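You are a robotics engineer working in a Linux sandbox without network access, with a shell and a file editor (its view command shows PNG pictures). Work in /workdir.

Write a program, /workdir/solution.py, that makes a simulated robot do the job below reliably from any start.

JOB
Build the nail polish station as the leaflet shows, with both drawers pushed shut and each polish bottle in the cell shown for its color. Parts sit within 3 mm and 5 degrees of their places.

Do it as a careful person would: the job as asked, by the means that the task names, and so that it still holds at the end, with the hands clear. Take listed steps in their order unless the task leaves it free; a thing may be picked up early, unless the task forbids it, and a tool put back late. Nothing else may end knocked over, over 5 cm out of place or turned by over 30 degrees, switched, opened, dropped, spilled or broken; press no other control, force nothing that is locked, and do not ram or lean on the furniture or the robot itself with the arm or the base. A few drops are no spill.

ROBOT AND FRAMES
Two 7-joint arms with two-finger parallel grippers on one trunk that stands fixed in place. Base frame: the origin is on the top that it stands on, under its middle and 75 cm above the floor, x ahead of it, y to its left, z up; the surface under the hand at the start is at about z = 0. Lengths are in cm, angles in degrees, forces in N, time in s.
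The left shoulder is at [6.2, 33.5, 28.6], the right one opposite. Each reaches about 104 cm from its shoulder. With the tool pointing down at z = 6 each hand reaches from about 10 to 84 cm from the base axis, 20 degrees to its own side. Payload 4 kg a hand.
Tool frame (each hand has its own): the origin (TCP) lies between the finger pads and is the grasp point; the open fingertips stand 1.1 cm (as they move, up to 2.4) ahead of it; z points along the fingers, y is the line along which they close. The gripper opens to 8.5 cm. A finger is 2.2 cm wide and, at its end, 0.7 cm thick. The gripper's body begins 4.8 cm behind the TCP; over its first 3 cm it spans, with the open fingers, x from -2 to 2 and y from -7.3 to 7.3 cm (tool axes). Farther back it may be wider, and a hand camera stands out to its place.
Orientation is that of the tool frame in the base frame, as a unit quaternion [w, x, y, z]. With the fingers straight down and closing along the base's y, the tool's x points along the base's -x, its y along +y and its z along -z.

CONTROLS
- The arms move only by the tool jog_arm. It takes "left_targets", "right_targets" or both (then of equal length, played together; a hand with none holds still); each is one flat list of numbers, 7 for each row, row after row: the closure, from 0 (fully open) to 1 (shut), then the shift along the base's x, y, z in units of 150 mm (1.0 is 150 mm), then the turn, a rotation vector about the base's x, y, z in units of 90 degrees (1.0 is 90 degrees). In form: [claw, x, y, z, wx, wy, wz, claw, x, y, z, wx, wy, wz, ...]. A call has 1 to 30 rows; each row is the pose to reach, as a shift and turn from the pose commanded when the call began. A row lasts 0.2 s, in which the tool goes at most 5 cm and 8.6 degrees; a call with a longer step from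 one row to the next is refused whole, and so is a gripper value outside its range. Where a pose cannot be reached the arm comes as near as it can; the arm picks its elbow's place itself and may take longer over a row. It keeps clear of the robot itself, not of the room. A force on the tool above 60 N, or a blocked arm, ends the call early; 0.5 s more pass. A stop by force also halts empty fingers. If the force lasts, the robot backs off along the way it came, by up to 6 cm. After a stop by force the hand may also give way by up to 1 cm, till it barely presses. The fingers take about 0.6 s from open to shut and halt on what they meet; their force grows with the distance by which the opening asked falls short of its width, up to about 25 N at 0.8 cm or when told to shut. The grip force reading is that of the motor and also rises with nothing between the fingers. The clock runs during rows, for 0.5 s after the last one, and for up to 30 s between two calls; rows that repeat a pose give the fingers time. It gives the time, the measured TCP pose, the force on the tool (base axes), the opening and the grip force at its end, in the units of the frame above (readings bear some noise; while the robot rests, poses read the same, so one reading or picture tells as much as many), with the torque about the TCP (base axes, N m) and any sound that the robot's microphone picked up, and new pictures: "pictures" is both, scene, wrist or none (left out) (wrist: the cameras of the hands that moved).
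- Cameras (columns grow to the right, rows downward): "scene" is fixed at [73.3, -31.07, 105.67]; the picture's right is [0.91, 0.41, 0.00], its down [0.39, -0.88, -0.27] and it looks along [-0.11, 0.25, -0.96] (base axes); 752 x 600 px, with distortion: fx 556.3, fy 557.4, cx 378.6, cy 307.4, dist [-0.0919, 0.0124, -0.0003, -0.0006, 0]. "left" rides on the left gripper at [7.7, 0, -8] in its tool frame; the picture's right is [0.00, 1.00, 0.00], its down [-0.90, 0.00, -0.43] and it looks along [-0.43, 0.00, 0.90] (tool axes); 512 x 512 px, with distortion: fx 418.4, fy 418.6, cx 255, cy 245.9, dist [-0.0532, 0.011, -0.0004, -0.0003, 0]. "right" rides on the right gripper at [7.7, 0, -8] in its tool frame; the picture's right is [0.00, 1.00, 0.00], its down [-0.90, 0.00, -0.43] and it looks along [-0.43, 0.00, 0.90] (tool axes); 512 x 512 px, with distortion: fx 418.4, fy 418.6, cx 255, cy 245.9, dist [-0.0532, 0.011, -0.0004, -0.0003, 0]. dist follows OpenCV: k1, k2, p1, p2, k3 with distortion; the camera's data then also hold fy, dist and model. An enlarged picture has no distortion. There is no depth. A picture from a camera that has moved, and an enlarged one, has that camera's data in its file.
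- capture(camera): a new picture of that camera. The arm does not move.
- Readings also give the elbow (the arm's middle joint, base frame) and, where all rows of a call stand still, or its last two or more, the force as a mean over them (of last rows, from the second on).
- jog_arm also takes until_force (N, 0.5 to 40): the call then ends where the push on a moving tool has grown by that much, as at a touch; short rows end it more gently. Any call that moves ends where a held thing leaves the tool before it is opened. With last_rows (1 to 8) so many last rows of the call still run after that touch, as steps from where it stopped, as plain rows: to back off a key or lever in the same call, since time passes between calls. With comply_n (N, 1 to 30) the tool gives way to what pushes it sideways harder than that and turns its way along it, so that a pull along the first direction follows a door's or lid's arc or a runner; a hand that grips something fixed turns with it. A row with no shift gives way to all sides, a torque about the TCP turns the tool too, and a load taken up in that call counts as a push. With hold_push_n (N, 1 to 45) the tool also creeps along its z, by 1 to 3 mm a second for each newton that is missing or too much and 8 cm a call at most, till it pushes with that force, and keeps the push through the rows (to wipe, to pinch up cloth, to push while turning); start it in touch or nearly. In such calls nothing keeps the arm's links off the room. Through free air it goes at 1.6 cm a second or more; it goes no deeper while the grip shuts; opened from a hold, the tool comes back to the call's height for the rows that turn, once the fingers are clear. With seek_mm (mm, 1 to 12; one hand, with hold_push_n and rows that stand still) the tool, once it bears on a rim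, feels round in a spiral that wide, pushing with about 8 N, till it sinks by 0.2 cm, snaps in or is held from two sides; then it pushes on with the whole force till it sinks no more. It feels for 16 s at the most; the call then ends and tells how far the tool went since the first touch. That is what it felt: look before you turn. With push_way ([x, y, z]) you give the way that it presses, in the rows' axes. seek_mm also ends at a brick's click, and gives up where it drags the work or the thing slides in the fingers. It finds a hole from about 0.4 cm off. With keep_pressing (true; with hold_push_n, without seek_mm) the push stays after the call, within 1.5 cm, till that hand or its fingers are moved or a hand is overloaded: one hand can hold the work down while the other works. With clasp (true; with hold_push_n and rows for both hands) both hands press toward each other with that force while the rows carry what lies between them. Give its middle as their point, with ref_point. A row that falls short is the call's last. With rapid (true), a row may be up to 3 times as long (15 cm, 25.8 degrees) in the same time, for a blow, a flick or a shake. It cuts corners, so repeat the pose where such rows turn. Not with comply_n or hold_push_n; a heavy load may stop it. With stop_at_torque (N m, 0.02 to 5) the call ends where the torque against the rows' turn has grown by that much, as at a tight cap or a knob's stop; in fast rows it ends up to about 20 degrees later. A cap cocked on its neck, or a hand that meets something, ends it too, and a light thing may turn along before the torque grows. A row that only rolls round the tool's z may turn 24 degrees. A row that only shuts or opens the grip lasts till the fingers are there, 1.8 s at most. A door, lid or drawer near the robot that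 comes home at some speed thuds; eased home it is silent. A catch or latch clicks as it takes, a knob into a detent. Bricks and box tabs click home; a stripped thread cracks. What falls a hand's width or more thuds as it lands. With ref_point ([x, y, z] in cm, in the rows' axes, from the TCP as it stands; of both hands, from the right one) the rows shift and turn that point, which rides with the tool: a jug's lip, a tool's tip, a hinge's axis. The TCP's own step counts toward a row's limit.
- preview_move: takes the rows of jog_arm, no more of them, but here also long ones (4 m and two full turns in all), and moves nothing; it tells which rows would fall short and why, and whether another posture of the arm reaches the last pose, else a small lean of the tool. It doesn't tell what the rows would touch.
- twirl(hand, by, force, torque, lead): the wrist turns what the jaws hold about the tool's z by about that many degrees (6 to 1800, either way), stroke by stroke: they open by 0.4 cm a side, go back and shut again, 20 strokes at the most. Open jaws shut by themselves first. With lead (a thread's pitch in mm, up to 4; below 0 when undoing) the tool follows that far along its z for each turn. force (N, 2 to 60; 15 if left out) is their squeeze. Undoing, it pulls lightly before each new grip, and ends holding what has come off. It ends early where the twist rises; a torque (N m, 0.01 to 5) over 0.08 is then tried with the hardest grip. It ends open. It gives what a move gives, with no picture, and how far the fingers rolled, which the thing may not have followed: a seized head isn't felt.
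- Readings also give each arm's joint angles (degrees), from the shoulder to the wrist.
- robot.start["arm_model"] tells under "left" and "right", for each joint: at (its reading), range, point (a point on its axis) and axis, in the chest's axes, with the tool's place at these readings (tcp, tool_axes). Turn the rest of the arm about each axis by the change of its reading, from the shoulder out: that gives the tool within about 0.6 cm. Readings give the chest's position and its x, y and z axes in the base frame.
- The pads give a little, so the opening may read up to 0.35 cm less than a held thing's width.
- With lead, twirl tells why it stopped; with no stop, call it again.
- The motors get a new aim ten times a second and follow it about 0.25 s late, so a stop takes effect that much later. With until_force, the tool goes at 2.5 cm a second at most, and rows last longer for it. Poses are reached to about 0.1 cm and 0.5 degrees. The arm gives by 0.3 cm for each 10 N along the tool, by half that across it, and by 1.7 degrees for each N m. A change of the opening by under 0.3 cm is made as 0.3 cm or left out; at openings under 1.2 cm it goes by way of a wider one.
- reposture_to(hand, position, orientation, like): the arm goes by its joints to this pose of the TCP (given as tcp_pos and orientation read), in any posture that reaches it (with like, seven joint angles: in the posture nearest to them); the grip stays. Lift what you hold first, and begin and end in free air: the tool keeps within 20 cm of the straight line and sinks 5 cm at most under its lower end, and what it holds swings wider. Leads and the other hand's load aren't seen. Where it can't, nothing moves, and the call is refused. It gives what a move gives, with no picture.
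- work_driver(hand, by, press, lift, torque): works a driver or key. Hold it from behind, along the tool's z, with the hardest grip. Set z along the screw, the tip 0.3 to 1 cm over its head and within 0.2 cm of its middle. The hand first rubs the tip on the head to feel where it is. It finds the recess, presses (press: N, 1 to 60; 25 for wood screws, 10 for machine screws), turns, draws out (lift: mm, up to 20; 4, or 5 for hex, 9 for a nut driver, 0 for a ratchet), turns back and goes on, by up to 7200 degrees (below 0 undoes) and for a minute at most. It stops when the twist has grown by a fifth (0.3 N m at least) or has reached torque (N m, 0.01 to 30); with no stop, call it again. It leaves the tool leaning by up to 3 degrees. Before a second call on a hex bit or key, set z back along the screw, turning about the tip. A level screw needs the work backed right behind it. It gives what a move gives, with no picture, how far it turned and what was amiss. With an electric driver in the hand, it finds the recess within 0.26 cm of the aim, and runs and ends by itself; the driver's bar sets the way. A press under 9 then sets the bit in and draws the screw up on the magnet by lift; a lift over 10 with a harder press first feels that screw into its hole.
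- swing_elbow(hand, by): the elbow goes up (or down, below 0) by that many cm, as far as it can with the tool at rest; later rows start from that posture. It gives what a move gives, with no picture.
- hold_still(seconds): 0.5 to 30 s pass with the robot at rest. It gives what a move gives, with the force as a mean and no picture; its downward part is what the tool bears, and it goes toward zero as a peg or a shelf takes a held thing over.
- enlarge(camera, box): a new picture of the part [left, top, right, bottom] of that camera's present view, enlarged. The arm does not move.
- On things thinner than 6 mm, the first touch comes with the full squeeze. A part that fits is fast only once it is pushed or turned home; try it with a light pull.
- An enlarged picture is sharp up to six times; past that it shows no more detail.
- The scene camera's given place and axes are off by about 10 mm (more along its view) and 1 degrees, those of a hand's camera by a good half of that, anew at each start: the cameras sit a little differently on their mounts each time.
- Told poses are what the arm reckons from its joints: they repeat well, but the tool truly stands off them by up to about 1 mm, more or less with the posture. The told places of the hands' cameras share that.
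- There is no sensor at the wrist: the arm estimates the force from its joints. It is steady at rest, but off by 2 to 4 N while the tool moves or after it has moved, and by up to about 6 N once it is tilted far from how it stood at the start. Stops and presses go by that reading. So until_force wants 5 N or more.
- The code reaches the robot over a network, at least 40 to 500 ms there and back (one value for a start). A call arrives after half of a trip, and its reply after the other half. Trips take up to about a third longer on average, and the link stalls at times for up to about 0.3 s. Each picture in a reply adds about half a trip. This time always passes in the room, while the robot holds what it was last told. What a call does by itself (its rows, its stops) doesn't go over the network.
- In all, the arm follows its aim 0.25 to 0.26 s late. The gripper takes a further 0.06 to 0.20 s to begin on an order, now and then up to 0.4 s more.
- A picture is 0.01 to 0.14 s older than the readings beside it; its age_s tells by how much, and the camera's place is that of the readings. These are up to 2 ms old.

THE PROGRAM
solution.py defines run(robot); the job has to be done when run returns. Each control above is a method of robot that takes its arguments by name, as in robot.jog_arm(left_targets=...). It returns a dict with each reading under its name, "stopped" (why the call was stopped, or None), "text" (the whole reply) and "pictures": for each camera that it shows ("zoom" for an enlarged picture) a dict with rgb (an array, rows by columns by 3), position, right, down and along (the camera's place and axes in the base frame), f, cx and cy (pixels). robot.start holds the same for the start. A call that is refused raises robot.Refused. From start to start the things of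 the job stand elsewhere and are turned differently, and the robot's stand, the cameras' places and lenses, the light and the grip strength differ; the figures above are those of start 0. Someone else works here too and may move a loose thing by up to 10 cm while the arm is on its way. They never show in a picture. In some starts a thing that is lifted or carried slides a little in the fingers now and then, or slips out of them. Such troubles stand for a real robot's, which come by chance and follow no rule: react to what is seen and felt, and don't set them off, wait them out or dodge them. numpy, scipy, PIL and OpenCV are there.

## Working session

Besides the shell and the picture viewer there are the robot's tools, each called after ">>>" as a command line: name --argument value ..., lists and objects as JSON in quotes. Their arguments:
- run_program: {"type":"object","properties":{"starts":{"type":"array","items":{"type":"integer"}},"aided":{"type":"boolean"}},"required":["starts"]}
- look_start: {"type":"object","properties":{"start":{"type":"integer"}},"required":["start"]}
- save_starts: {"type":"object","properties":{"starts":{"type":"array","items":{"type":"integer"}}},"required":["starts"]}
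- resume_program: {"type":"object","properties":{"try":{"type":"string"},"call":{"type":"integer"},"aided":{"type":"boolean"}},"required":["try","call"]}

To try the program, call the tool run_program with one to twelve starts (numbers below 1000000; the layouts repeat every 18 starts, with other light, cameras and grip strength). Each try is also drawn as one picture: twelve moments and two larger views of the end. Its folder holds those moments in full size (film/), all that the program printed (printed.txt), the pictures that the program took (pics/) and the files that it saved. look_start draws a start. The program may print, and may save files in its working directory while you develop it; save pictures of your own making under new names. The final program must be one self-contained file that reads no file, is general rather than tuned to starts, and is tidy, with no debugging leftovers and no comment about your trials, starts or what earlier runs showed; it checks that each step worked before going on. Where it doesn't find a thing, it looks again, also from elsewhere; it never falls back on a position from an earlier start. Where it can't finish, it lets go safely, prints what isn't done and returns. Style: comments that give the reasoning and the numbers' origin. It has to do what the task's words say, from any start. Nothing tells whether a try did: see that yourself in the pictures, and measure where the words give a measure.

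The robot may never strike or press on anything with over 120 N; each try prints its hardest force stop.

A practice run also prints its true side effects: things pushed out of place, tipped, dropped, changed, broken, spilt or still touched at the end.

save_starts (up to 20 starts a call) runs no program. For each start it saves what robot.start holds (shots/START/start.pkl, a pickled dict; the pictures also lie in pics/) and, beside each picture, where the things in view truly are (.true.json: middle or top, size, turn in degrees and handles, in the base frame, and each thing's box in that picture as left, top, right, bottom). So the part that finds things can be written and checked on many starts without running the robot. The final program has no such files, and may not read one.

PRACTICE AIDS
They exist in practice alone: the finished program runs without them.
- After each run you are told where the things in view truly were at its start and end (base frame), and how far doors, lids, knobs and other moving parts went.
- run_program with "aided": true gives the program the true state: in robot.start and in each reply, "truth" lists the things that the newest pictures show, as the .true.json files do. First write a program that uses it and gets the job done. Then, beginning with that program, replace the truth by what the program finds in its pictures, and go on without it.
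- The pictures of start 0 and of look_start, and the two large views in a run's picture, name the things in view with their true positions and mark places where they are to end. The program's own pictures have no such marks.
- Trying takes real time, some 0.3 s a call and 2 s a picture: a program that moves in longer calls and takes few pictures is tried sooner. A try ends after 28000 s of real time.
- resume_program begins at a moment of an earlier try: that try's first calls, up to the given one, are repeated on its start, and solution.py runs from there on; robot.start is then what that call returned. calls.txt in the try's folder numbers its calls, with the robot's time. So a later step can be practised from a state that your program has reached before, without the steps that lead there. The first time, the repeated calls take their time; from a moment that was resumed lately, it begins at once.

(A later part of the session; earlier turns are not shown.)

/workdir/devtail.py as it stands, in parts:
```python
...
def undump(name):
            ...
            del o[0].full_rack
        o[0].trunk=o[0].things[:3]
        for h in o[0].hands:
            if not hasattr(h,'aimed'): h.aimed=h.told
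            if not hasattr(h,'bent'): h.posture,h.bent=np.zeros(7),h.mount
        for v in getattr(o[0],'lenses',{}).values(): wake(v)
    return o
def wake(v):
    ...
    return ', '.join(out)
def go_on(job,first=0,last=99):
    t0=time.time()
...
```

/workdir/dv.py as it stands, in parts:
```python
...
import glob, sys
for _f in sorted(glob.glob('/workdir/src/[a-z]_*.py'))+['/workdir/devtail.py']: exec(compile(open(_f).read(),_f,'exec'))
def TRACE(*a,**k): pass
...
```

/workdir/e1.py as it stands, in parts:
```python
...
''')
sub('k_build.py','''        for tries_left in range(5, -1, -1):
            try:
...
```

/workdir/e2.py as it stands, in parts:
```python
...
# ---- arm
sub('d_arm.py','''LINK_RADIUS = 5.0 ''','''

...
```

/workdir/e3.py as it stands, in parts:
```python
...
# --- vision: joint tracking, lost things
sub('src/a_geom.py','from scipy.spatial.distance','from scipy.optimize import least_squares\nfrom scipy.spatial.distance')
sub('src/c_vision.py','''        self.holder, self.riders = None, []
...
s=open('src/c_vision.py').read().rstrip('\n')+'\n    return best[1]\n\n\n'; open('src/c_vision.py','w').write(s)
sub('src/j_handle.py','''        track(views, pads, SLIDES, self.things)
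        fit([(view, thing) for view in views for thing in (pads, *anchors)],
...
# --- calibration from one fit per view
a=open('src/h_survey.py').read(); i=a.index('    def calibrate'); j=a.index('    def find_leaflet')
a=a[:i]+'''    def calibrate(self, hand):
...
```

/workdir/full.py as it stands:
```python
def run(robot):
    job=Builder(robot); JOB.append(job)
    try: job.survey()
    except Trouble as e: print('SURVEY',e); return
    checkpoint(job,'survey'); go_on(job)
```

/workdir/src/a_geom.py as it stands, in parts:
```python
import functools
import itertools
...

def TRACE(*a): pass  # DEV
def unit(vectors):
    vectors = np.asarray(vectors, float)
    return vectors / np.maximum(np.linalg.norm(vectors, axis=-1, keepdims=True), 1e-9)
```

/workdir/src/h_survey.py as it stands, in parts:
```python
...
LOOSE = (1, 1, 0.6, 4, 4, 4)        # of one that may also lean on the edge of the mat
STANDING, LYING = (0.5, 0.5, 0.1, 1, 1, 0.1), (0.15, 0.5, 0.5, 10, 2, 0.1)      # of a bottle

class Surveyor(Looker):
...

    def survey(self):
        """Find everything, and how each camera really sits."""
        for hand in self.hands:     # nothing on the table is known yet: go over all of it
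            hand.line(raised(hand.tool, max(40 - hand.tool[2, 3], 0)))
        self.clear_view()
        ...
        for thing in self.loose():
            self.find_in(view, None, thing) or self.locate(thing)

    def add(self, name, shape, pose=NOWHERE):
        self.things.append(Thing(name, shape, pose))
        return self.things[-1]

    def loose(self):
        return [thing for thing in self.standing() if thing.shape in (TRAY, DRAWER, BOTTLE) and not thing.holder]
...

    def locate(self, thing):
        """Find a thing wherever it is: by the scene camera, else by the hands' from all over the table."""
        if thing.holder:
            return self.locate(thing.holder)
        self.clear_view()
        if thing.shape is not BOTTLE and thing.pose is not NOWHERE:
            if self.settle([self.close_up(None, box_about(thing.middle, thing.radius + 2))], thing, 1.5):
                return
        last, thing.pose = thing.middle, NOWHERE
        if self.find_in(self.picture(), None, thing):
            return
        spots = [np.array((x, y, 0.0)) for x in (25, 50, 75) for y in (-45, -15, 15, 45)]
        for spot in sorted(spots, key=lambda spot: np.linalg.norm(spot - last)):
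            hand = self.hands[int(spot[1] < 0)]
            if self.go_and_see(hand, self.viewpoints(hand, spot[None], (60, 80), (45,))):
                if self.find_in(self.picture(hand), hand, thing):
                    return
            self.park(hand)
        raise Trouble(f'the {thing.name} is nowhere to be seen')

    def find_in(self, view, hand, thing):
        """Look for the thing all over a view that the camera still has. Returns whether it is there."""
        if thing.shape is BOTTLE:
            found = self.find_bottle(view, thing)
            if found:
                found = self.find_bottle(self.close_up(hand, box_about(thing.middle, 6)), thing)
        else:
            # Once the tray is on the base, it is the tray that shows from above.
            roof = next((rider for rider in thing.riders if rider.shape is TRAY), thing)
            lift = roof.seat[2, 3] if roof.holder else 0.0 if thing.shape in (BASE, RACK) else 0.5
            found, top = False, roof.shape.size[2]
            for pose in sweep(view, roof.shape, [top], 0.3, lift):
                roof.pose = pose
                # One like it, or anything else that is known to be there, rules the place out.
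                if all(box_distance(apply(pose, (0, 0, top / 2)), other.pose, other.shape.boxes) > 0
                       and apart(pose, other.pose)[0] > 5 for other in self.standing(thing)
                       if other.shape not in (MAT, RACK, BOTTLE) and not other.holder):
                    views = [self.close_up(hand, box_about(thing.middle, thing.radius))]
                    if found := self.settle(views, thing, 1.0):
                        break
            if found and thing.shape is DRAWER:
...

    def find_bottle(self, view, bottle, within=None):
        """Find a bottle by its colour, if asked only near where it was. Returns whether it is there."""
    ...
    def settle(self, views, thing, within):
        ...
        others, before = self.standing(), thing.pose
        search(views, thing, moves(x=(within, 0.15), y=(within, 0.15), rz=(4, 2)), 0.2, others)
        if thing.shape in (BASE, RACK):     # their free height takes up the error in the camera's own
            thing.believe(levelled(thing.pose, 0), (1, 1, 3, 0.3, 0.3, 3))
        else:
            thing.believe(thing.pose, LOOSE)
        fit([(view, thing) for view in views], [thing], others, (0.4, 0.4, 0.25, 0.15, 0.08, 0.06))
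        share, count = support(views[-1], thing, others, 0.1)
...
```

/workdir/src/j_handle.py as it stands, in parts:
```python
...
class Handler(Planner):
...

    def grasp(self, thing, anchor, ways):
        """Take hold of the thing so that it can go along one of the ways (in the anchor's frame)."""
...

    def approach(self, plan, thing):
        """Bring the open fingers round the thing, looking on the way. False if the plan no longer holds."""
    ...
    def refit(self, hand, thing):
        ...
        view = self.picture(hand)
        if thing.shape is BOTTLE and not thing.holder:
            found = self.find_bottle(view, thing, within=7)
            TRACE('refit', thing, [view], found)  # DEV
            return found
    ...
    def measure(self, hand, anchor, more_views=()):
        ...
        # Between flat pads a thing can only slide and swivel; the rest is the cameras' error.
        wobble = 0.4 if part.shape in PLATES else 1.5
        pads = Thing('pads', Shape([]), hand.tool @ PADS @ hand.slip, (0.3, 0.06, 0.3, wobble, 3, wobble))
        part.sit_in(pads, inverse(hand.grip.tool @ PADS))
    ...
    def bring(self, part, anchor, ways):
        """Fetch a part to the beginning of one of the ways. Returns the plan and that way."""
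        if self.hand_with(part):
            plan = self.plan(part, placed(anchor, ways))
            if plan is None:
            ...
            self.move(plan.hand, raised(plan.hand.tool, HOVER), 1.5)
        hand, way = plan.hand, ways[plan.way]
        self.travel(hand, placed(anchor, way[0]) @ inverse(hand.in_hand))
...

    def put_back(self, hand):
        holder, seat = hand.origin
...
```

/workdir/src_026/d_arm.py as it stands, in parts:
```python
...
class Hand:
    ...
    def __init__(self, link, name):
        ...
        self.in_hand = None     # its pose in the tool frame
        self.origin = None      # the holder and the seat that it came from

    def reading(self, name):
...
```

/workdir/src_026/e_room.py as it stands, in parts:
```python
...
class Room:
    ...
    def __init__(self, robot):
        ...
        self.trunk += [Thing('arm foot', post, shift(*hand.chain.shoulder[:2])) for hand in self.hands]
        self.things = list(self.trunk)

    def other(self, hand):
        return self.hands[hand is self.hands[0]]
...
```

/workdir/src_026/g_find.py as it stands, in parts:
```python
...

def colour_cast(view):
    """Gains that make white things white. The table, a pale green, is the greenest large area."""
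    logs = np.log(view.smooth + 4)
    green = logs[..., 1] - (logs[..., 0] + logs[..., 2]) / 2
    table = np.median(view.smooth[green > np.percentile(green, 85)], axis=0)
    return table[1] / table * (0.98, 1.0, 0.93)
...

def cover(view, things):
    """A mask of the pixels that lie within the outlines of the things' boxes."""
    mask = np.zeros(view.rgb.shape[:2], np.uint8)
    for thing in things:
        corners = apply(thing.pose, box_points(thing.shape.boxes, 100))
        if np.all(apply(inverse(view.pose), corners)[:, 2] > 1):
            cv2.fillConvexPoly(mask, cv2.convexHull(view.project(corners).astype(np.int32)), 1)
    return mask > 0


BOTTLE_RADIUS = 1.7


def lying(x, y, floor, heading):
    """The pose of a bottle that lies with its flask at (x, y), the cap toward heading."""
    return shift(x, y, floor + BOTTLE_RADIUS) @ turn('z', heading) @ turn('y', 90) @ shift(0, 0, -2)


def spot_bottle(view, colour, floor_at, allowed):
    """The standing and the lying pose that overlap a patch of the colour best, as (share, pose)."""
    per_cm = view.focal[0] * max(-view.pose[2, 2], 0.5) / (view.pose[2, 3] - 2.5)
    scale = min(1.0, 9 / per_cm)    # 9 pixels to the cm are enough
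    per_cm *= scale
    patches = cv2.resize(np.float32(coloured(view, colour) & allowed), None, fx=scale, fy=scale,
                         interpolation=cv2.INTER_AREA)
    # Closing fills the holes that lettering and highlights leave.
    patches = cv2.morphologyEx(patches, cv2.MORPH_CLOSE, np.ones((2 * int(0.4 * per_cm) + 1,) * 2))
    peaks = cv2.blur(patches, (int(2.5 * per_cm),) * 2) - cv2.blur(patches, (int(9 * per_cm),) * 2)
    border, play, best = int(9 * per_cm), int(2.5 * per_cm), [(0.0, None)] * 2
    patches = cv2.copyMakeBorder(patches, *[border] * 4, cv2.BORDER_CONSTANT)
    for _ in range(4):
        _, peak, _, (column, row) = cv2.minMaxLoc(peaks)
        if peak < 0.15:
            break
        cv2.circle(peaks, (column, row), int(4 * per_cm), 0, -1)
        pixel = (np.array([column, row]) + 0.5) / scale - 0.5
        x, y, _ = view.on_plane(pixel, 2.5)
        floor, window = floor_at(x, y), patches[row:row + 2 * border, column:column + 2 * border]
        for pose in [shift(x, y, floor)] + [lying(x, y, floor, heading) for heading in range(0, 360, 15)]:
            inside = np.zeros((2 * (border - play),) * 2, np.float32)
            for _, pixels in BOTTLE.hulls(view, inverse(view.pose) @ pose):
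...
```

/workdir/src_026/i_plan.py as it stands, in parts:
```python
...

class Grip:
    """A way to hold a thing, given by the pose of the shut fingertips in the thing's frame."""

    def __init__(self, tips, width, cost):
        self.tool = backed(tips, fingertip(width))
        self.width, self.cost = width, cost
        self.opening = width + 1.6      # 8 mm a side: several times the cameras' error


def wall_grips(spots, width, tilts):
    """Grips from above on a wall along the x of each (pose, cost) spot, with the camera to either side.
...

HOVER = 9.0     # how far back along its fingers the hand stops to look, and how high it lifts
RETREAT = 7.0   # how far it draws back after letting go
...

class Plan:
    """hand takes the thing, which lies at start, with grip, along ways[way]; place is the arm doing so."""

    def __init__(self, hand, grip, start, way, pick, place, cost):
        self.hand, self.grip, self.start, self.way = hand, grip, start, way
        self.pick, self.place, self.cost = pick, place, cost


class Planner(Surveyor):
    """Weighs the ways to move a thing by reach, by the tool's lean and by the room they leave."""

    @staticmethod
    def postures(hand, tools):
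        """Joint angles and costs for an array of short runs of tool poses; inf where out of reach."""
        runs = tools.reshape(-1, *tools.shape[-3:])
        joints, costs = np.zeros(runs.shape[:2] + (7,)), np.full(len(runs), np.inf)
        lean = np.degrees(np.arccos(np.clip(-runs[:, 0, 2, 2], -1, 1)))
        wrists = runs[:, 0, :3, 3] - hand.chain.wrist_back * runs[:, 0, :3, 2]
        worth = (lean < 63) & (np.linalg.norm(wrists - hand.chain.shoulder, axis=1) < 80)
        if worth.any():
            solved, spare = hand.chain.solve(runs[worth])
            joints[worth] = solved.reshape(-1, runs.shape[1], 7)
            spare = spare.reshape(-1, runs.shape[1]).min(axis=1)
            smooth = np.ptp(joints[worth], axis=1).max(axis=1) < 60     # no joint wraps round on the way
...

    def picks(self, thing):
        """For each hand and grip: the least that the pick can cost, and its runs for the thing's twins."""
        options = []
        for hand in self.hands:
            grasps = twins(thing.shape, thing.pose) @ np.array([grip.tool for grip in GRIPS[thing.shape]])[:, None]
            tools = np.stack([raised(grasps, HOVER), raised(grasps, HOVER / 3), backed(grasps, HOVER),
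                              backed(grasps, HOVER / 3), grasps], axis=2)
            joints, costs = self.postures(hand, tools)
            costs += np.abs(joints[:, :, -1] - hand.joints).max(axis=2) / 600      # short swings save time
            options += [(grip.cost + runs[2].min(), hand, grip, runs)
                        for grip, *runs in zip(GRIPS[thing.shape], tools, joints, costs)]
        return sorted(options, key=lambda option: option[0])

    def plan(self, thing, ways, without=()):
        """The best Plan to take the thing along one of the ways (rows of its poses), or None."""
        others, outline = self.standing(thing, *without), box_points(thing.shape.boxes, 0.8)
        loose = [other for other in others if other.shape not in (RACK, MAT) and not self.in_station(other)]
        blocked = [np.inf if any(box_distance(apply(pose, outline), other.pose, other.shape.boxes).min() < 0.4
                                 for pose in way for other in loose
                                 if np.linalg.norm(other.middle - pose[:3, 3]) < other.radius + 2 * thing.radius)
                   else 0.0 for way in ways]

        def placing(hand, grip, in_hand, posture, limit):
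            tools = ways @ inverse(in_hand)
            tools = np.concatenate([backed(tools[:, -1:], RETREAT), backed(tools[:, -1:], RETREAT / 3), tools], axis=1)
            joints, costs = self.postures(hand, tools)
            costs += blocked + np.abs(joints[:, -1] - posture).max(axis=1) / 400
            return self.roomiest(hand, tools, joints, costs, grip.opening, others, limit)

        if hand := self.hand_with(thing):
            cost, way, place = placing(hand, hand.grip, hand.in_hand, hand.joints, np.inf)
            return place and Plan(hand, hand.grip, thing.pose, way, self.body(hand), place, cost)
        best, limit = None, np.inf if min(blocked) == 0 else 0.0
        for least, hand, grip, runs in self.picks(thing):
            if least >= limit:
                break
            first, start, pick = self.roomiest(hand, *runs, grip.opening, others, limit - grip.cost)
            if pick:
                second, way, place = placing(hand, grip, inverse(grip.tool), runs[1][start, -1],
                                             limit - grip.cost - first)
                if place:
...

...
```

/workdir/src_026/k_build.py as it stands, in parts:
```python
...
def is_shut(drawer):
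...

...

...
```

```bash
cd /workdir && cat > e4.py <<'E'
exec(open('ed.py').read())
def between_marks(f,a,b,new):
    s=open('src/'+f).read(); i=s.index(a); j=s.index(b,i) if b else len(s); open('src/'+f,'w').write(s[:i]+new+s[j:])

# ---------------- finding
sub('g_find.py','''def colour_cast(view):
    """Gains that make white things white. The table, a pale green, is the greenest large area."""
    logs = np.log(view.smooth + 4)
    green = logs[..., 1] - (logs[..., 0] + logs[..., 2]) / 2
''','''def colour_cast(view):
    """Gains that make white things white. The table, a pale green, is the greenest large area."""
    green = np.log(view.smooth + 4) @ (-0.5, 1, -0.5)
''')
between_marks('g_find.py','def cover(view','BOTTLE_RADIUS = ','''def cover(view, things):
    """A mask of the pixels that lie within the outlines of the things' boxes."""
    mask = np.zeros(view.rgb.shape[:2], np.uint8)
    for thing in things:
        points = apply(inverse(view.pose) @ thing.pose, box_points(thing.shape.boxes, 3))
        points = points[np.abs(points[:, :2]).max(axis=1) < 1.5 * points[:, 2]]     # in front of the lens
        if len(points):
            cv2.fillConvexPoly(mask, cv2.convexHull(view.pixels(points).astype(np.int32)), 1)
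    return mask > 0


def strange(view, things):
    """For each pixel: 1 if it shows bamboo or white plastic that none of the things explains, -1 if bare ground.

    Both are told from the ground they lie on, rack, mat or table, by being lighter or warmer than it.
    """
    logs = np.log(view.smooth * view.cast + 4)
    light, warmth = logs.mean(axis=2), logs[..., 0] - logs[..., 2]
    slabs = cover(view, [thing for thing in things if thing.shape in (RACK, MAT)])
    green = np.uint8((logs @ (-0.5, 1, -0.5) > 0.025) & (logs[..., 1] > logs[..., 0]))
    green = cv2.morphologyEx(green, cv2.MORPH_OPEN, np.ones((5, 5))) > 0
    ground = np.zeros(slabs.shape, np.uint8)    # the floor beyond the table is brown too, and says nothing
    if np.any(green | slabs):
        cv2.fillConvexPoly(ground, cv2.convexHull(cv2.findNonZero(np.uint8(green | slabs))), 1)
    marks = np.zeros(slabs.shape, np.float32)
    for region, sample, lighter in ((slabs, slabs, 0.35), ((ground > 0) & ~slabs, green & ~slabs, 0.17)):
        if sample.any():
            odd = (light > np.median(light[sample]) + lighter) | (warmth > np.median(warmth[sample]) + 0.3)
            marks[region] = np.where(odd & ~(green & slabs), 1, -1)[region]
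    known = cover(view, [thing for thing in things if thing.shape not in (RACK, MAT)])
    marks[(cv2.dilate(np.uint8(known), np.ones((5, 5))) > 0) & (marks > 0)] = 0
    return marks


def match_patches(views, marks, shape, spot):
    """The pose near the spot, any way up, at which the shape covers most marked and least bare pixels.

    Thousands of poses are tried; the best are kept and scattered ever more narrowly.
    """
    chance, count, size = np.random.default_rng(0), 3000, shape.size
    inside = np.array(list(itertools.product(np.linspace(-0.46, 0.46, 13), (0.0,), np.linspace(-0.44, 0.44, 7)))) * size
    inside[:, 1] = 0.45 * size[1] * (-1) ** np.arange(len(inside))
    marks = [cv2.GaussianBlur(each, (0, 0), 2) for each in marks]
    places = spot + chance.uniform(-1, 1, (count, 3)) * (3, 3, 1.5)
    spins = Rotation.from_quat(chance.normal(size=(count, 4)))
    for spread in np.geomspace(1, 0.04, 14):
        axes, scores = spins.as_matrix(), np.zeros(count)
        for view, each in zip(views, marks):
            pixels = np.float32(view.project(inside @ axes.transpose(0, 2, 1) + places[:, None]))
            sight = np.einsum('ni,nij->nj', unit(view.pose[:3, 3] - places), axes)
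            scores += np.abs(sight) @ (size.prod() / size) * cv2.remap(each, pixels, None, cv2.INTER_LINEAR).mean(axis=1)
        best = np.argsort(-scores)[np.arange(count) % 100]
        pose = make_pose(places[best[0]], axes[best[0]]) @ shift(*-shape.middle)
        places = places[best] + chance.normal(0, spread, (count, 3))
        spins = spins[best] * Rotation.from_rotvec(chance.normal(0, 15 * spread, (count, 3)), degrees=True)
    return pose


def upturned(shape):
    """A plate's pose, in its own frame, when turned over onto its top edge."""
    return shift(0, 0, shape.size[2]) @ turn('x', 180)


''')
between_marks('h_survey.py','    def locate(self','    def find_bottle','''    def locate(self, thing):
        """Find a thing wherever it is: by the scene camera, else by the hands' from all over the table."""
        if thing.holder:
            return self.locate(thing.holder)
        self.clear_view()
        if not thing.lost:
            if thing.shape in (BASE, RACK, TRAY, DRAWER) and self.settle(
                    [self.close_up(None, box_about(thing.middle, thing.radius + 2))], thing, 1.5):
                return
            thing.lose()
        if self.find_in(self.picture(), None, thing):
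            return
        spots = [np.array((x, y, 0.0)) for x in (25, 50, 75) for y in (-45, -15, 15, 45)]
        for spot in sorted(spots, key=lambda spot: np.linalg.norm(spot - thing.last[:3, 3])):
            hand = self.hands[int(spot[1] < 0)]
            if self.go_and_see(hand, self.viewpoints(hand, spot[None], (60, 80), (45,))):
                if self.find_in(self.picture(hand), hand, thing):
                    return
            self.park(hand)
        raise Trouble(f'the {thing.name} is nowhere to be seen')

    def find_in(self, view, hand, thing):
        """Look for the thing all over a view that the camera still has. Returns whether it is there."""
        if thing.shape is BOTTLE:
            found = self.find_bottle(view, thing) and self.find_bottle(self.close_up(hand, box_about(thing.middle, 6)), thing)
        elif thing.shape in PLATES:
            found = any(self.find_plate(spot, thing) for spot in self.strange_spots(view, hand, thing))
        else:
            found = self.find_upright(view, hand, thing)
        if not found:
            thing.pose = NOWHERE
        return found

    def find_upright(self, view, hand, thing):
        # Once the tray is on the base, it is the tray that shows from above.
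        roof = next((rider for rider in thing.riders if rider.shape is TRAY), thing)
        lift = roof.seat[2, 3] if roof.holder else 0.0 if thing.shape in (BASE, RACK) else 0.5
        top = roof.shape.size[2]
        for pose in sweep(view, roof.shape, [top], 0.3, lift):
            roof.pose = pose
            # One like it, or anything else that is known to be there, rules the place out.
            if all(box_distance(apply(pose, (0, 0, top / 2)), other.pose, other.shape.boxes) > 0
                   and apart(pose, other.pose)[0] > 5 for other in self.standing(thing)
                   if other.shape not in (MAT, RACK, BOTTLE) and not other.holder):
                close = self.close_up(hand, box_about(thing.middle, thing.radius))
                if self.settle([close], thing, 1.0):
                    if thing.shape is DRAWER:   # its rim is the same both ways round; its knob tells the front
                        thing.pose = max(thing.pose, thing.pose @ turn('z', 180), key=functools.partial(brass, close))
                    return True
        return False

    def strange_spots(self, view, hand, plate):
        """Where a view shows something that may be the lost plate, the nearest to its last place first."""
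        per_cm = view.focal[0] / view.pose[2, 3]
        patches = cv2.blur(np.maximum(strange(view, self.standing(plate)), 0), (int(3 * per_cm),) * 2)
        # On edge it hardly shows from above. But it stays on edge only if it fell no way at all.
        last = np.r_[plate.last[:2, 3], 2.0]
        spots = [] if hand else [(10.0, last)]
        for _ in range(3):
            _, peak, _, pixel = cv2.minMaxLoc(patches)
            cv2.circle(patches, pixel, int(plate.radius * per_cm), 0, -1)
            spot = view.on_plane(np.array(pixel), 2.0)
            if peak > 0.3 and self.within_table(spot) > -15:
                spots.append((np.linalg.norm(spot - last), spot))
        return [spot for _, spot in sorted(spots, key=lambda entry: entry[0])]

    def find_plate(self, spot, plate):
        """Look at a spot from three sides for a plate that lies, leans or stands there."""
        plate.pose, views, room = NOWHERE, [], box_about(spot + UP, plate.radius)
        hand = self.hands[int(spot[1] < 0)]
        self.clear_view()
        scene = self.close_up(None, box_about(spot, plate.radius + 3))
        for _ in range(2):
            def merit(eye):
                return min(np.linalg.norm(unit(eye - spot) - unit(view.pose[:3, 3] - spot)) for view in [scene] + views)
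            if self.go_and_see(hand, self.viewpoints(hand, room * (1, 1, 0) + 2 * UP, (55, 70), (22 + plate.radius,),
                                                     [self.body(self.other(hand))], merit)):
                views.append(self.picture(hand))
        return self.fit_plate(views + [scene], spot, plate)

    def fit_plate(self, views, spot, plate):
        others, mounts = self.standing(plate), [view.mount.pose for view in views]
        plate.pose = levelled(plate.last, self.floor_at(*plate.last[:2, 3]))
        search(views, plate, moves(x=(2, 0.25), y=(2, 0.125), z=(0.8, 0.8), rz=(20, 2)), 0.2, others)
        fallen = match_patches(views, [strange(view, others) for view in views], plate.shape, spot)
        best = (0.0, NOWHERE)
        for guess in (plate.pose, fallen, fallen @ upturned(plate.shape)):
            for view, mount in zip(views, mounts):
                view.mount.pose = mount
            plate.believe(guess, (1, 1, 1, 8, 5, 5))
            track(views, plate, [(moves(x=(0.6, 0.15), y=(0.6, 0.15), z=(0.6, 0.15), rx=(8, 4)), 0.15)], others)
            shares = [share for share, count in (support(view, plate, others, 0.08) for view in views) if count > 30]
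            TRACE('plate', plate, views, to_vector(plate.pose), shares)  # DEV
            # It mustn't be one of its kind that is known already.
            if len(shares) > 1 and min(shares) > 0.55 and all(
                    box_distance(plate.middle, other.pose, other.shape.boxes) > 0.1 for other in others
                    if other.shape in PLATES):
                # Only the notches tell top from bottom. Without any, the upper edge is the top.
                best = max(best, (np.mean(shares) + 0.02 * plate.pose[2, 2], plate.pose), key=lambda entry: entry[0])
        plate.pose = best[1]
        return best[0] > 0.7

''')
sub('h_survey.py','''        search(views, thing, moves(x=(within, 0.15), y=(within, 0.15), rz=(4, 2)), 0.2, others)
        if thing.shape in (BASE, RACK):     # their free height takes up the error in the camera's own
            thing.believe(levelled(thing.pose, 0), (1, 1, 3, 0.3, 0.3, 3))
        else:
            thing.believe(thing.pose, LOOSE)
''','''        level = inverse(thing.pose) @ levelled(thing.pose, thing.pose[2, 3])
        search(views, thing, level @ moves(x=(within, 0.15), y=(within, 0.15), rz=(4, 2)) @ inverse(level), 0.2, others)
        if thing.shape in (BASE, RACK):     # their free height takes up the error in the camera's own
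            thing.believe(levelled(thing.pose, 0), (1, 1, 3, 0.3, 0.3, 3))
        else:
            thing.believe(thing.pose, FALLEN if thing.shape in PLATES else LOOSE)
''')
sub('h_survey.py','''STANDING, LYING =''','''FALLEN = (0.3, 0.3, 0.3, 0.7, 0.7, 0.7)     # of a loose plate, whose lean a single view can't tell
STANDING, LYING =''')

# ---------------- planning
between_marks('i_plan.py','class Grip:','def wall_grips','''class Grip:
    """A way to hold a thing, given by the pose of the shut fingertips in the thing's frame."""

    def __init__(self, tips, width, cost):
        self.tool = backed(tips, fingertip(width))
        self.width, self.cost = width, cost
        self.opening = min(width + 1.6, FULL_GAP)       # 8 mm a side: several times the cameras' error


''')
sub('i_plan.py','''HOVER = 9.0 ''','''
def pinches(plate):
    """Grips from straight above on the two long edges of a plate that has fallen over."""
    length, up = plate.shape.size[0], plate.pose[2, :3]
    frame = shift(*plate.shape.middle) @ turn('x', np.degrees(np.arctan2(-up[1], up[2])))
    corners = apply(inverse(plate.pose @ frame), plate.corners)
    width, lowest = np.ptp(corners[:, 1]), corners[:, 2].min()
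    if lean_of(plate.pose) < 30 or width > FULL_GAP - 1:
        return []
    return wall_grips([(frame @ shift(x, 0, lowest), abs(x) / 5) for x in np.linspace(1.3 - length / 2, length / 2 - 1.3, 5)],
                      width, (0,))


HOVER = 9.0 ''')
between_marks('i_plan.py','class Plan:','class Planner','''class Plan:
    """hand takes the thing, which lies at start, with grip; pick and place are the arm doing the two ends.

    way is the index of the way along which the thing goes, or for a handover the Meeting.
    """

    def __init__(self, hand, grip, start, way, pick, place, cost):
        self.hand, self.grip, self.start, self.way = hand, grip, start, way
        self.pick, self.place, self.cost = pick, place, cost


# Where the giving hand holds a thing out, and the grip that the other hand takes on that twin of it.
Meeting = collections.namedtuple('Meeting', 'tool twin grip')


def room_between(giver, taker, relative):
    """The least room between two hands with these grips, while one comes in and the other one leaves."""
    points = apply(relative, hand_points(round(taker.opening, 1), 1.0)[0])
    points = np.concatenate([points, points - 4 * relative[:3, 2], points - 8 * relative[:3, 2], points + 4 * UP])
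    return box_distance(points, np.eye(4), np.r_[finger_boxes(round(giver.opening, 1)), HAND_BOXES]).min()


''')
sub('a_geom.py','import functools','import collections\nimport functools')
between_marks('i_plan.py','    def picks(self','    def free_spots','''    def picks(self, thing):
        """For each hand and grip: the least that the pick can cost, and its runs for the thing's twins."""
        options, grips = [], GRIPS[thing.shape] + (pinches(thing) if thing.shape in PLATES else [])
        for hand in self.hands:
            grasps = twins(thing.shape, thing.pose) @ np.array([grip.tool for grip in grips])[:, None]
            # A pinch goes right down to the table, so the check ends 3 mm short.
            tools = np.stack([raised(grasps, HOVER), raised(grasps, HOVER / 3), backed(grasps, HOVER),
                              backed(grasps, HOVER / 3), backed(grasps, 0.3)], axis=2)
            joints, costs = self.postures(hand, tools)
            costs += np.abs(joints[:, :, -1] - hand.joints).max(axis=2) / 600      # short swings save time
            options += [(grip.cost + runs[2].min(), hand, grip, runs) for grip, *runs in zip(grips, tools, joints, costs)]
        return sorted(options, key=lambda option: option[0])

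    def placer(self, thing, ways, others):
        """A function that finds the best of the ways for a hand with a grip: its cost, its index, the arm on it."""
        outline = box_points(thing.shape.boxes, 0.8)
        loose = [other for other in others if other.shape not in (RACK, MAT) and not self.in_station(other)]
        blocked = [np.inf if any(box_distance(apply(pose, outline), other.pose, other.shape.boxes).min() < 0.4
                                 for pose in way for other in loose
                                 if np.linalg.norm(other.middle - pose[:3, 3]) < other.radius + 2 * thing.radius)
                   else 0.0 for way in ways]

        def placing(hand, grip, in_hand, posture, limit=np.inf):
            tools = ways @ inverse(in_hand)
            tools = np.concatenate([backed(tools[:, -1:], RETREAT), backed(tools[:, -1:], RETREAT / 3), tools], axis=1)
            joints, costs = self.postures(hand, tools)
            costs += blocked + np.abs(joints[:, -1] - posture).max(axis=1) / 400
            return self.roomiest(hand, tools, joints, costs, grip.opening, others, limit)
        return placing

    def plan(self, thing, ways, without=()):
        """The best Plan to take the thing along one of the ways (rows of its poses), or None."""
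        others = self.standing(thing, *without)
        placing = self.placer(thing, ways, others)
        if hand := self.hand_with(thing):
            cost, way, place = placing(hand, hand.grip, hand.in_hand, hand.joints)
            return place and Plan(hand, hand.grip, thing.pose, way, self.body(hand), place, cost)
        best, limit = None, np.inf
        for least, hand, grip, runs in self.picks(thing):
            if least >= limit:
                break
            first, start, pick = self.roomiest(hand, *runs, grip.opening, others, limit - grip.cost)
            if pick:
                second, way, place = placing(hand, grip, inverse(grip.tool), runs[1][start, -1],
                                             limit - grip.cost - first)
                if place:
                    limit = grip.cost + first + second
                    best = Plan(hand, grip, twins(thing.shape, thing.pose)[start], way, pick, place, limit)
        return best

    def plan_handover(self, thing, ways, without=()):
        """The best Plan by which one hand takes the thing as it lies, and the other gets a grip for the ways."""
        others = self.standing(thing, *without)
        placing = self.placer(thing, ways, others)
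        if hand := self.hand_with(thing):
            holds = [(0.0, hand, hand.grip, thing.pose, hand.in_hand, self.body(hand))]
        else:
            holds = []
            for _, hand, grip, runs in self.picks(thing):
                cost, start, pick = self.roomiest(hand, *runs, grip.opening, others, np.inf)
                if pick:
                    holds.append((grip.cost + cost, hand, grip, twins(thing.shape, thing.pose)[start], inverse(grip.tool), pick))
        pairs = []
        for taker in {self.other(hold[1]) for hold in holds}:
            for grip in GRIPS[thing.shape]:
                cost, _, place = placing(taker, grip, inverse(grip.tool), taker.joints)
                pairs += [(hold[0] + grip.cost + cost, hold, grip, place) for hold in holds if place and hold[1] is not taker]
        spins = twins(thing.shape, np.eye(4))[::3 if thing.shape is BOTTLE else 1]
        for cost, (_, giver, first, start, in_hand, pick), grip, place in sorted(pairs, key=lambda pair: pair[0])[:400]:
            rooms = [room_between(first, grip, in_hand @ spin @ grip.tool) for spin in spins]
            for i in np.argsort(rooms)[::-1]:
                if rooms[i] > 1.0 and (tool := self.meeting_place(giver, in_hand @ spins[i] @ grip.tool, others)) is not None:
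                    return Plan(giver, first, start, Meeting(tool, spins[i], grip), pick, place, cost)
        return None

    def meeting_place(self, giver, relative, others):
        """The giver's best pose for a handover in which the taker's tool is at relative to it, or None."""
        down, across = unit(UP + relative[:3, 2]), unit(UP - relative[:3, 2])
        # The two tools make a V over the middle of the table, each on its own arm's side.
        vee = make_pose(relative[:3, 3] / 2, np.stack([np.cross(across, -down), across, -down], axis=1))
        places = shift(47, 0, 27) @ turn('z', 90 + 90 * giver.side) @ moves(x=(8, 8), rx=(15, 15), ry=(20, 20), rz=(60, 30))
        tools, costs, bodies = places @ inverse(vee), 0.0, []
        for hand, poses in ((giver, tools), (self.other(giver), tools @ relative)):
            runs = np.stack([poses, backed(poses, HOVER), backed(poses, STAND_OFF)], axis=1)
            joints, cost = self.postures(hand, runs)
            costs = costs + cost
            bodies.append((hand, joints, runs))
        for i in np.argsort(costs)[:5]:
            if np.isfinite(costs[i]) and all(Body(hand, joints[i], runs[i]).from_things(others, 1.5) > 2
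                                             for hand, joints, runs in bodies):
                return tools[i]
        return None

''')
sub('i_plan.py','''LANES = ''','''STAND_OFF = 14.0    # how far back a hand is clear of the other one at a handover
LANES = ''')

# ---------------- handling
between_marks('j_handle.py','    def grasp(self','    def approach','''    def grasp(self, thing, anchor, ways, planner):
        """Take hold of the thing as the planner says, so that it can go one of the ways (in the anchor's frame)."""
        for _ in range(6):
            plan = planner(thing, placed(anchor, ways))
            if plan is None:
                raise NoGrip(thing, placed(anchor, ways))
            hand, grip = plan.hand, plan.grip
            if hand.held is thing:
                return plan
            TRACE('plan', thing, [], hand.name, to_vector(grip.tool), plan.cost)  # DEV
            # An elbow may stray from its planned place, hence twice the usual room.
            if self.body(self.other(hand)).from_body(plan.pick) < 2 * ARMS_APART:
                self.park(self.other(hand))
            hand.set_gap(grip.opening)
            self.travel(hand, backed(plan.start @ grip.tool, HOVER))
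            if self.approach(plan, thing):
                break
        else:
            raise Trouble(f'the {thing.name} is never where it was last seen')
        if not self.close_on(hand, thing, grip):
            thing.lose()
            raise Trouble(f'the fingers missed the {thing.name}')
        return plan

    def close_on(self, hand, thing, grip):
        """Shut the fingers. If they don't halt at the thing's width, open them again and draw back."""
        hand.set_gap(0)
        TRACE('grip', thing, [], hand.gap, grip.width)  # DEV
        if abs(hand.gap - grip.width) > min(0.4, grip.width / 2):
            self.let_go(hand, grip.opening)
            return False
        thing.sit_in(None)
        hand.held, hand.grip, hand.slip, hand.in_hand = thing, grip, np.eye(4), inverse(grip.tool)
        return True

    def lift(self, thing, anchor, ways, planner):
        """Pick the thing up, unless a hand has it already. Returns the plan."""
        held = self.hand_with(thing)
        plan = self.grasp(thing, anchor, ways, planner)
        if not held:
            self.move(plan.hand, raised(plan.hand.tool, HOVER), 1.5)
            FUMBLE(self, plan.hand)  # DEV
        return plan

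    def hand_over(self, thing, ways):
        """Take a thing as it lies, and pass it to the other hand in a grip that suits one of the ways."""
        plan = self.lift(thing, None, ways, self.plan_handover)
        giver, taker, (place, twin, grip) = plan.hand, self.other(plan.hand), plan.way
        TRACE('meeting', thing, [], to_vector(place), to_vector(grip.tool))  # DEV
        self.travel(giver, place)
        taker.set_gap(grip.opening)
        self.travel(taker, backed(place @ giver.in_hand @ twin @ grip.tool, STAND_OFF))
        for back in (HOVER, HOVER / 3):
            self.measure(giver, None)
            # The arms disagree by up to 3 mm, so the taker goes by its own camera.
            thing.believe(thing.pose, (0.3, 0.3, 0.3, 0.7, 0.7, 0.7))
            track([self.picture(taker)], thing, [], self.things)
            target = thing.pose @ twin @ grip.tool
            if room_between(giver.grip, grip, inverse(giver.tool) @ target) < 0.4:
                self.move(taker, backed(taker.tool, STAND_OFF - back))
                raise Trouble(f'the {thing.name} has turned in the fingers')
            self.move(taker, backed(target, back), 1.5)
        stopped = taker.line(target, 0.5, until_force=TOUCH)
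        TRACE('meet', thing, [self.picture(taker)], stopped, taker.reading('wrist_force'))  # DEV
        taken = self.close_on(taker, thing, grip)
        if taken:
            giver.held = None
            giver.set_gap(giver.grip.opening)
        free = giver if taken else taker
        free.line(backed(place if taken else target, STAND_OFF), 1.5)
        self.park(free)
        if not taken:
            raise Trouble(f'the {taker.name} hand missed the {thing.name}')

''')
sub('j_handle.py','''        stopped = taker.line(target, 0.5, until_force=TOUCH)
        TRACE('meet', thing, [self.picture(taker)], stopped, taker.reading('wrist_force'))  # DEV
''','''        taker.line(target, 0.5, until_force=TOUCH)
        TRACE('meet', thing, [self.picture(taker)], step_between(taker.tool, target), taker.reading('wrist_force'))  # DEV
''')
between_marks('j_handle.py','''        if self.hand_with(part):
            plan = self.plan(part''','''        hand, way = plan.hand, ways''','''        plan = self.lift(part, anchor, ways, self.plan)
''')
sub('j_handle.py','''        wobble = 0.4 if part.shape in PLATES else 1.5
''','''        wobble = 1.5 if part.shape not in PLATES else 0.4 if hand.grip.width < 1 else 5.0
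''')
between_marks('j_handle.py','    def put_back(self',None,'''    def lay_down(self, hand):
        """However a thing sits in the fingers: lower it onto a free spot till it touches, and let go."""
        thing, attitude = hand.held, make_pose((0, 0, 0), hand.tool[:3, :3])
        for spot, spin in itertools.product(self.free_spots(thing), (0, 45, -45, 90, -90, 180)):
            above = spot @ shift(0, 0, thing.radius + 8) @ turn('z', spin) @ attitude
            if self.route(hand, above) and hand.chain.solve(spot @ shift(0, 0, 3) @ turn('z', spin) @ attitude)[1] > 0:
                self.travel(hand, above)
                hand.nudge((0, 0, -thing.radius - 8), 0.8, until_force=TOUCH)
                self.let_go(hand, hand.grip.opening)
                return thing.lose()
        raise Trouble(f'there is no place to lay the {thing.name}')


''')
sub('d_arm.py','''        self.origin = None      # the holder and the seat that it came from
''','')
sub('a_geom.py','def TRACE(*a): pass  # DEV\n','def TRACE(*a): pass  # DEV\ndef FUMBLE(*a): pass  # DEV\n')

# ---------------- building
between_marks('k_build.py','    def persist(self','    def drag_base','''    def persist(self, step, *arguments):
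        """Do a step. After a mishap, sort things out and try again."""
        mishap, streak = None, 0
        for _ in range(10):
            try:
                if isinstance(mishap, NoGrip):
                    self.make_room(mishap.thing, mishap.ways)
                elif mishap:
                    self.recover(afresh=streak % 3 == 0)
                return step(*arguments)
            except Trouble as trouble:
                print(trouble)
                TRACE('trouble', None, [self.picture()], str(trouble), things=[self.base])  # DEV
                checkpoint(self, 'trouble')  # DEV
                mishap, streak = trouble, streak + 1 if any(hand.held for hand in self.hands) else 0
        raise mishap

    def recover(self, afresh):
        """Get the hands clear, and find out anew where things are. afresh: also put down what they hold."""
        for hand in self.hands:
            if hand.held:
                hand.set_gap(0)
                if hand.gap < 0.15:     # the thinnest part reads 0.4
                    hand.held.pose = hand.tool @ hand.in_hand
                    hand.held.lose()
                    hand.held = None
            if hand.tool[2, 3] < 20:
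                hand.line(raised(hand.tool, 8), 1.0)
        for hand in self.hands:
            if hand.held and (afresh or abs(hand.gap - hand.grip.width) > 0.6):
                self.lay_down(hand)
        for thing in [self.base] + [thing for thing in self.things if thing.lost]:
            self.locate(thing)

    def make_room(self, thing, ways):
        """Find a way round a thing that no single grip takes along the ways."""
        loose, hand = [other for other in self.loose() if other is not thing], self.hand_with(thing)
        plan = not hand and lean_of(thing.pose) < 30 and self.plan(thing, ways, loose)
        if not plan and thing.shape not in (TRAY, DRAWER):
            if self.plan_handover(thing, ways):
                return self.hand_over(thing, ways)
            plan = not hand and self.plan_handover(thing, ways, loose)
        if plan:        # it would work but for some loose thing: move the one that is most in the way
            outline = box_points(thing.shape.boxes, 0.8)
            swept = np.concatenate([apply(pose, outline) for pose in ways[0]])
            self.put_aside(min(loose, key=lambda other: min(plan.pick.from_things([other]), plan.place.from_things([other]),
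                                                            box_distance(swept, other.pose, other.shape.boxes).min())))
        elif hand:
            self.lay_down(hand)
            self.locate(thing)
        else:
            self.put_aside(thing)

    def put_aside(self, thing):
        """Move a thing to a free spot, the same way up."""
        if thing.shape is BOTTLE and lean_of(thing.pose) > 45:
            rests = [lying(0, 0, 0, 0) @ turn('z', roll) for roll in (0, 180)]
        elif thing.shape in PLATES:
            rests = [shift(0, 0, thing.shape.size[1] / 2 + 0.3) @ turn('x', roll) @ shift(*-thing.shape.middle) for roll in (90, -90)]
        else:
            rests = [np.eye(4)]
        self.set_down(thing, [spot @ turn('z', spin) @ rest for spot in self.free_spots(thing)
                              for spin in range(0, 360, 30) for rest in rests])

''')
sub('k_build.py','''        plan = self.grasp(panel, None, ways)
''','''        plan = self.grasp(panel, None, ways, self.plan)
''')
sub('k_build.py','''        seat = plan.hand.origin[1]
''','''        seat = twins(panel.shape, seat)[plan.way]
''')
E
python e4.py && python -c "exec(open('dv.py').read())" && grep -n "origin\|put_back" src/*.py
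```

```text
src/a_geom.py:70:    """The pose after a shift and a turn about its own origin, in the base's axes."""
```

```bash
cd /workdir && cat >> ed.py <<'E'
def between_marks(f,a,b,new):
    f='/workdir/src/'+f if '/' not in f else f
    s=open(f).read(); assert s.count(a)==1,(f,a,s.count(a)); i=s.index(a); j=s.index(b,i) if b else len(s); open(f,'w').write(s[:i]+new+s[j:])
E
cat > e5.py <<'E'
exec(open('ed.py').read())
between_marks('k_build.py','class Builder(Handler)','    def recover(self','''class Builder(Handler):
    """Does the leaflet's steps in their order, and sorts things out after a mishap."""

    def __init__(self, robot):
        super().__init__(robot)
        self.surveyed = self.dragged = self.inspected = False

    def steps(self):
        """For each step: what it is, whether it is done, and the function that does it."""
        def put(what, part, anchor, seat, depth, clear):
            return what, part.holder is anchor, functools.partial(self.insert, part, anchor, seat, depth, clear)

        yield 'finding the parts', self.surveyed, self.survey
        if not self.surveyed:
            return
        base, tray, plates = self.base, self.tray, self.plates
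        in_base, in_well = BASE_TOP - SLOT_FLOOR, TRAY_TOP - WELL_FLOOR
        # The last figure lifts each part over all that is in the station by then.
        for (side, seat), panel in zip(PANEL_SEATS.items(), plates):
            yield put(f'the {side} panel', panel, base, seat, in_base, 6.5)
            if side == 'middle':
                yield 'room for the drawers', self.dragged, functools.partial(self.drag_base, panel)
        yield put('the long panel', plates[3], base, shift(0, LONG_SLOT_Y, SLOT_FLOOR), in_base, 6.5)
        yield put('the tray', tray, base, TRAY_SEAT, 0.4, 4.5)
        for count, which in enumerate(('first', 'second')):
            yield f'the {which} drawer', sum(map(is_shut, self.drawers)) > count, self.next_drawer
        yield put('the long divider', plates[4], tray, shift(0, GROOVE_Y, WELL_FLOOR), in_well, 6.5)
        for side, divider, x in zip(('left', 'middle', 'right'), plates[5:], GROOVES_X):
            yield put(f'the {side} divider', divider, tray, shift(x, GROOVE_Y, WELL_FLOOR) @ turn('z', 90), in_well, 6.5)
        for colour, cell in CELLS.items():
            yield put(f'the {colour} bottle', self.bottles[colour], tray, cell, in_well, 8.5)
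        yield put('the mirror', plates[8], tray, MIRROR_SEAT, TRAY_TOP - MIRROR_SEAT[2, 3], 8.0)
        yield 'the last look', self.inspected, self.inspect

    def undone(self):
        return [(what, step) for what, done, step in self.steps() if not done]

    def build(self):
        """Always do the first step that isn't done, till all are or one has failed too often."""
        mishap, mishaps, streak = None, collections.Counter(), 0
        while self.undone():
            what, step = self.undone()[0]
            if mishaps[what] == (10 if self.surveyed else 3):
                return
            try:
                if isinstance(mishap, NoGrip):
                    self.make_room(mishap.thing, mishap.ways)
                elif mishap and self.surveyed:
                    self.recover(afresh=streak % 3 == 0)
                step()
                mishap, streak = None, 0
                checkpoint(self, what)  # DEV
            except Trouble as trouble:
                print(f'{what}: {trouble}')
                TRACE('trouble', None, [self.picture()], str(trouble), things=self.things[-1:])  # DEV
                checkpoint(self, 'trouble')  # DEV
                mishap, streak = trouble, streak + 1 if any(hand.held for hand in self.hands) else 0
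                mishaps[what] += 1

    def inspect(self):
        self.inspected = True

    def finish(self):
        """Leave nothing in the fingers, and the hands clear."""
        for hand in self.hands:
            try:
                if hand.held:
                    self.lay_down(hand)
                self.park(hand)
            except Trouble as trouble:
                print(trouble)

''')
sub('k_build.py',"PANEL_SEATS = [shift(*SHORT_SLOTS[k], SLOT_FLOOR) @ turn('z', 90) for k in (1, 0, 2)]",
"""PANEL_SEATS = {side: shift(*SHORT_SLOTS[k], SLOT_FLOOR) @ turn('z', 90)
               for side, k in (('middle', 1), ('left', 0), ('right', 2))}""")
sub('k_build.py',"    return drawer.seat[1, 3] == DRAWER_SEATS[0][1, 3]","    return any(drawer.seat is seat for seat in DRAWER_SEATS)")
between_marks('k_build.py','        best = (np.inf, start)','    def next_drawer','''        least, way = np.inf, None
        for effort, pose in sorted(options, key=lambda option: option[0]):
            if effort >= least:
                break
            # Moving a bottle away counts as much as a long drag.
            cost = effort + sum(12 if thing.shape is BOTTLE else np.inf for thing in stay if meets(pose, LANES, thing, 0.2))
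            if cost < least and effort < 1:
                least = cost
            elif cost < least and self.within_table(pose[:3, 3]) > 8:
                poses = between(start, pose, 2)
                if (not any(meets(step, BASE.boxes, thing, 1.0) for step in poses[1:] for thing in near)
                        and self.plan_drag(panel, poses @ panel.seat)):
                    least, way = cost, poses @ panel.seat
        TRACE('drag', panel, [], least)  # DEV
        if way is None:
            self.dragged = True
            return
        seat = panel.seat
        plan = self.grasp(panel, None, way, self.plan_drag)
        self.watch(plan, panel, way)
        stopped = plan.hand.line(way[-1] @ plan.grip.tool, 0.6, until_force=20)
        TRACE('dragged', panel, [], to_vector(inverse(way[0]) @ way[-1]), plan.hand.reading('wrist_force'), stopped)  # DEV
        self.let_go(plan.hand, plan.grip.opening)
        self.base.pose = levelled(panel.pose @ inverse(seat), 0)
        self.verify(plan.hand, panel, self.base, seat)
        if stopped:
            raise Trouble('the base met something as it was dragged')
        self.dragged = True

    def plan_drag(self, panel, way):
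        """The best Plan to take a panel where it stands, and lead it along the way. None if there is none."""
        best, grips = None, GRIPS[panel.shape]
        if apart(panel.pose, way[0])[0] > 1:
            raise Trouble('the base has moved')
        tools = np.array([[backed(way[0] @ grip.tool, HOVER), *(way @ grip.tool), backed(way[-1] @ grip.tool, RETREAT)]
                          for grip in grips])
        for hand in self.hands:
            joints, costs = self.postures(hand, tools)
            cost, i, body = self.roomiest(hand, tools, joints, costs + [grip.cost for grip in grips], grips[0].opening,
                                          self.standing(panel), best.cost if best else np.inf)
            if body:
                best = Plan(hand, grips[i], panel.pose, 0, body, body, cost)
        return best

''')
sub('k_build.py','''        if all(is_shut(drawer) for drawer in seated):''','''        if all(map(is_shut, seated)):''')
between_marks('k_build.py','        hand, (_, before, within) = plan.hand, way','    def push_shut','''        hand, (_, before, within) = plan.hand, way
        self.carry(hand, raised(self.base.pose @ before, 0.5))
        for attempt, aside in enumerate((0, 0, 0.15, -0.15, 0.3, -0.3)):      # the opening leaves 0.1 a side
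            self.measure(hand, self.base, [self.third_view(plan, self.base, way)] if attempt == 1 else [])
            # Aimed a hair low, its back edge is sure to lie on the base.
            aim, out = shift(aside, 0, -0.08), None
            self.carry(hand, self.base.pose @ aim @ before)
            try:
                out = self.feel_in(hand, seat, aim @ drawn_out(seat, 8.3))      # 1.3 cm in between the panels
                if out > -8.9:
                    out = self.feel_in(hand, seat, aim @ within)
            finally:
                if out is None or out < -7:     # it must not stay half under the tray
                    self.carry(hand, raised(self.base.pose @ before, 0.3), 0.5)
            if out >= -7:
                self.let_go(hand, hand.grip.opening)
                return drawer.sit_in(self.base, seat @ shift(0, out))
        raise Trouble('the drawer does not go in')

    def feel_in(self, hand, seat, goal):
        """Slide the held drawer toward a pose in the base, till it meets something. Returns its y from the seat."""
        way = inverse(self.base.pose) @ hand.tool @ hand.in_hand
        stopped = hand.nudge(self.base.pose[:3, 1] * (goal[1, 3] - way[1, 3]), 0.3, until_force=TOUCH)
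        self.measure(hand, self.base)
        TRACE('enter', hand.held, [], to_vector(inverse(self.base.pose @ goal) @ hand.held.pose), hand.reading('wrist_force'), stopped)  # DEV
        return (inverse(self.base.pose @ seat) @ hand.held.pose)[1, 3]

''')
sub('k_build.py','''        drawer.seat = seat @ shift(0, -0.01)
''','''        drawer.seat = seat.copy()
''')
s=open('src/k_build.py').read().rstrip('\n')+'''


def run(robot):
    builder = Builder(robot)
    JOB.append(builder)  # DEV
    builder.build()
    builder.finish()
    if undone := builder.undone():
        print('Not done:', ', '.join(what for what, _ in undone))
'''
open('src/k_build.py','w').write(s)
sub('h_survey.py','''        for hand in self.hands:     # nothing on the table is known yet: go over all of it
''','''        self.things = list(self.trunk)
        for hand in self.hands:     # nothing on the table is known yet: go over all of it
''')
sub('h_survey.py','''            self.find_in(view, None, thing) or self.locate(thing)
''','''            self.find_in(view, None, thing) or self.locate(thing)
        self.surveyed = True
''')
sub('k_build.py','self.surveyed = self.dragged = self.inspected = False','self.dragged = self.inspected = False')
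sub('h_survey.py','''    def survey(self):''','''    surveyed = False

    def survey(self):''')
sub('h_survey.py','''        return self.things[-1]

    def loose''','''        return self.things[-1]

    def loose''')
sub('j_handle.py','''        if thing.shape is BOTTLE and not thing.holder:
            found = self.find_bottle(view, thing, within=7)
''','''        if thing.shape is BOTTLE and thing.pose[2, 3] > TRAY_TOP:       # up in the tray, where nothing rolls away
            thing.believe(thing.pose, (0.3, 0.3, 0.3, 3, 3, 0.1))
            return track([view], thing, NUDGES, self.things) > 0.6
        if thing.shape is BOTTLE:
            found = self.find_bottle(view, thing, within=7)
''')
between_marks('/workdir/devtail.py','def go_on(',None,'''FUMBLES=set()
def FUMBLE(job,hand):
    t=hand.held
    if t.name in FUMBLES and not getattr(t,'fumbled',0):
        t.fumbled=1; hand.set_gap(hand.grip.width+0.6); raise Trouble('(dropped)')
_run=run
def go_on(job):
    t0=time.time(); job.build(); job.finish(); u=job.undone(); print('FAILED '+u[0][0] if u else 'DONE','real',round(time.time()-t0),'cpu',round(time.process_time()))
''')
sub('/workdir/devtail.py',"        o[0].trunk=o[0].things[:3]\n","        o[0].trunk=o[0].things[:3]\n        for t in o[0].things: t.__dict__.setdefault('last',NOWHERE)\n        for t in getattr(o[0],'drawers',[]):\n            for s in DRAWER_SEATS:\n                if t.holder and np.array_equal(t.seat,s): t.seat=s\n")
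open('full.py','w').write('''def run(robot):
    job=Builder(robot); JOB.append(job); go_on(job)
''')
open('drop.py','w').write('''FUMBLES={'short panel','long panel','long divider','short divider','mirror','drawer'}
'''+open('full.py').read())
E
python e5.py && cat > t15.py <<'E'
exec(open('dbg.py').read())
import time
job,_=undump('runs/026_start1/ck_529.pkl'); job.surveyed=job.dragged=True; job.inspected=False; b=job.bottles['purple']
print([w for w,_ in job.undone()])
ways=job.tray.pose@np.array([[raised(t,8.5),raised(t,3),t] for t in twins(BOTTLE,CELLS['purple'])])
t=time.time(); p=job.plan_handover(b,ways); print(time.time()-t,p.hand.name,to_vector(p.grip.tool),to_vector(p.way.tool),to_vector(p.way.grip.tool),p.cost)
job,_=undump('runs/026_start2/ck_378.pkl'); h=job.hands[1]; d=h.held; h.held=None; d.pose=shift(72.7,-20.3,1.4)@turn('z',69)@turn('x',90)@shift(0,0,-1.5)
ways=job.tray.pose@np.array([[raised(t,6.5),raised(t,3),t] for t in twins(d.shape,shift(0,-1,1)@turn('z',90))])
t=time.time(); print(job.plan(d,ways)); p=job.plan_handover(d,ways); print(time.time()-t,p.hand.name,to_vector(p.grip.tool),p.grip.width,to_vector(p.way.tool),to_vector(p.way.grip.tool),p.cost)
E
python t15.py
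```

```text
['the purple bottle', 'the pink bottle', 'the red bottle', 'the orange bottle', 'the yellow bottle', 'the green bottle', 'the mirror', 'the last look']
2.6630196571350098 left [1.57 0 2 -0 -90 -0] [55 2.43 25.68 100.84 -100.84 41.77] [-0 0 7.3 0 180 0] 3.142548441323986
None
1.8952341079711914 right [-2.95 2.1 1.5 90 -0 0] 3.0 [41.52 -1.46 26.57 0 155.88 90] [-2.1 -0 3.72 -180 0 0] 2.439900590829007
```

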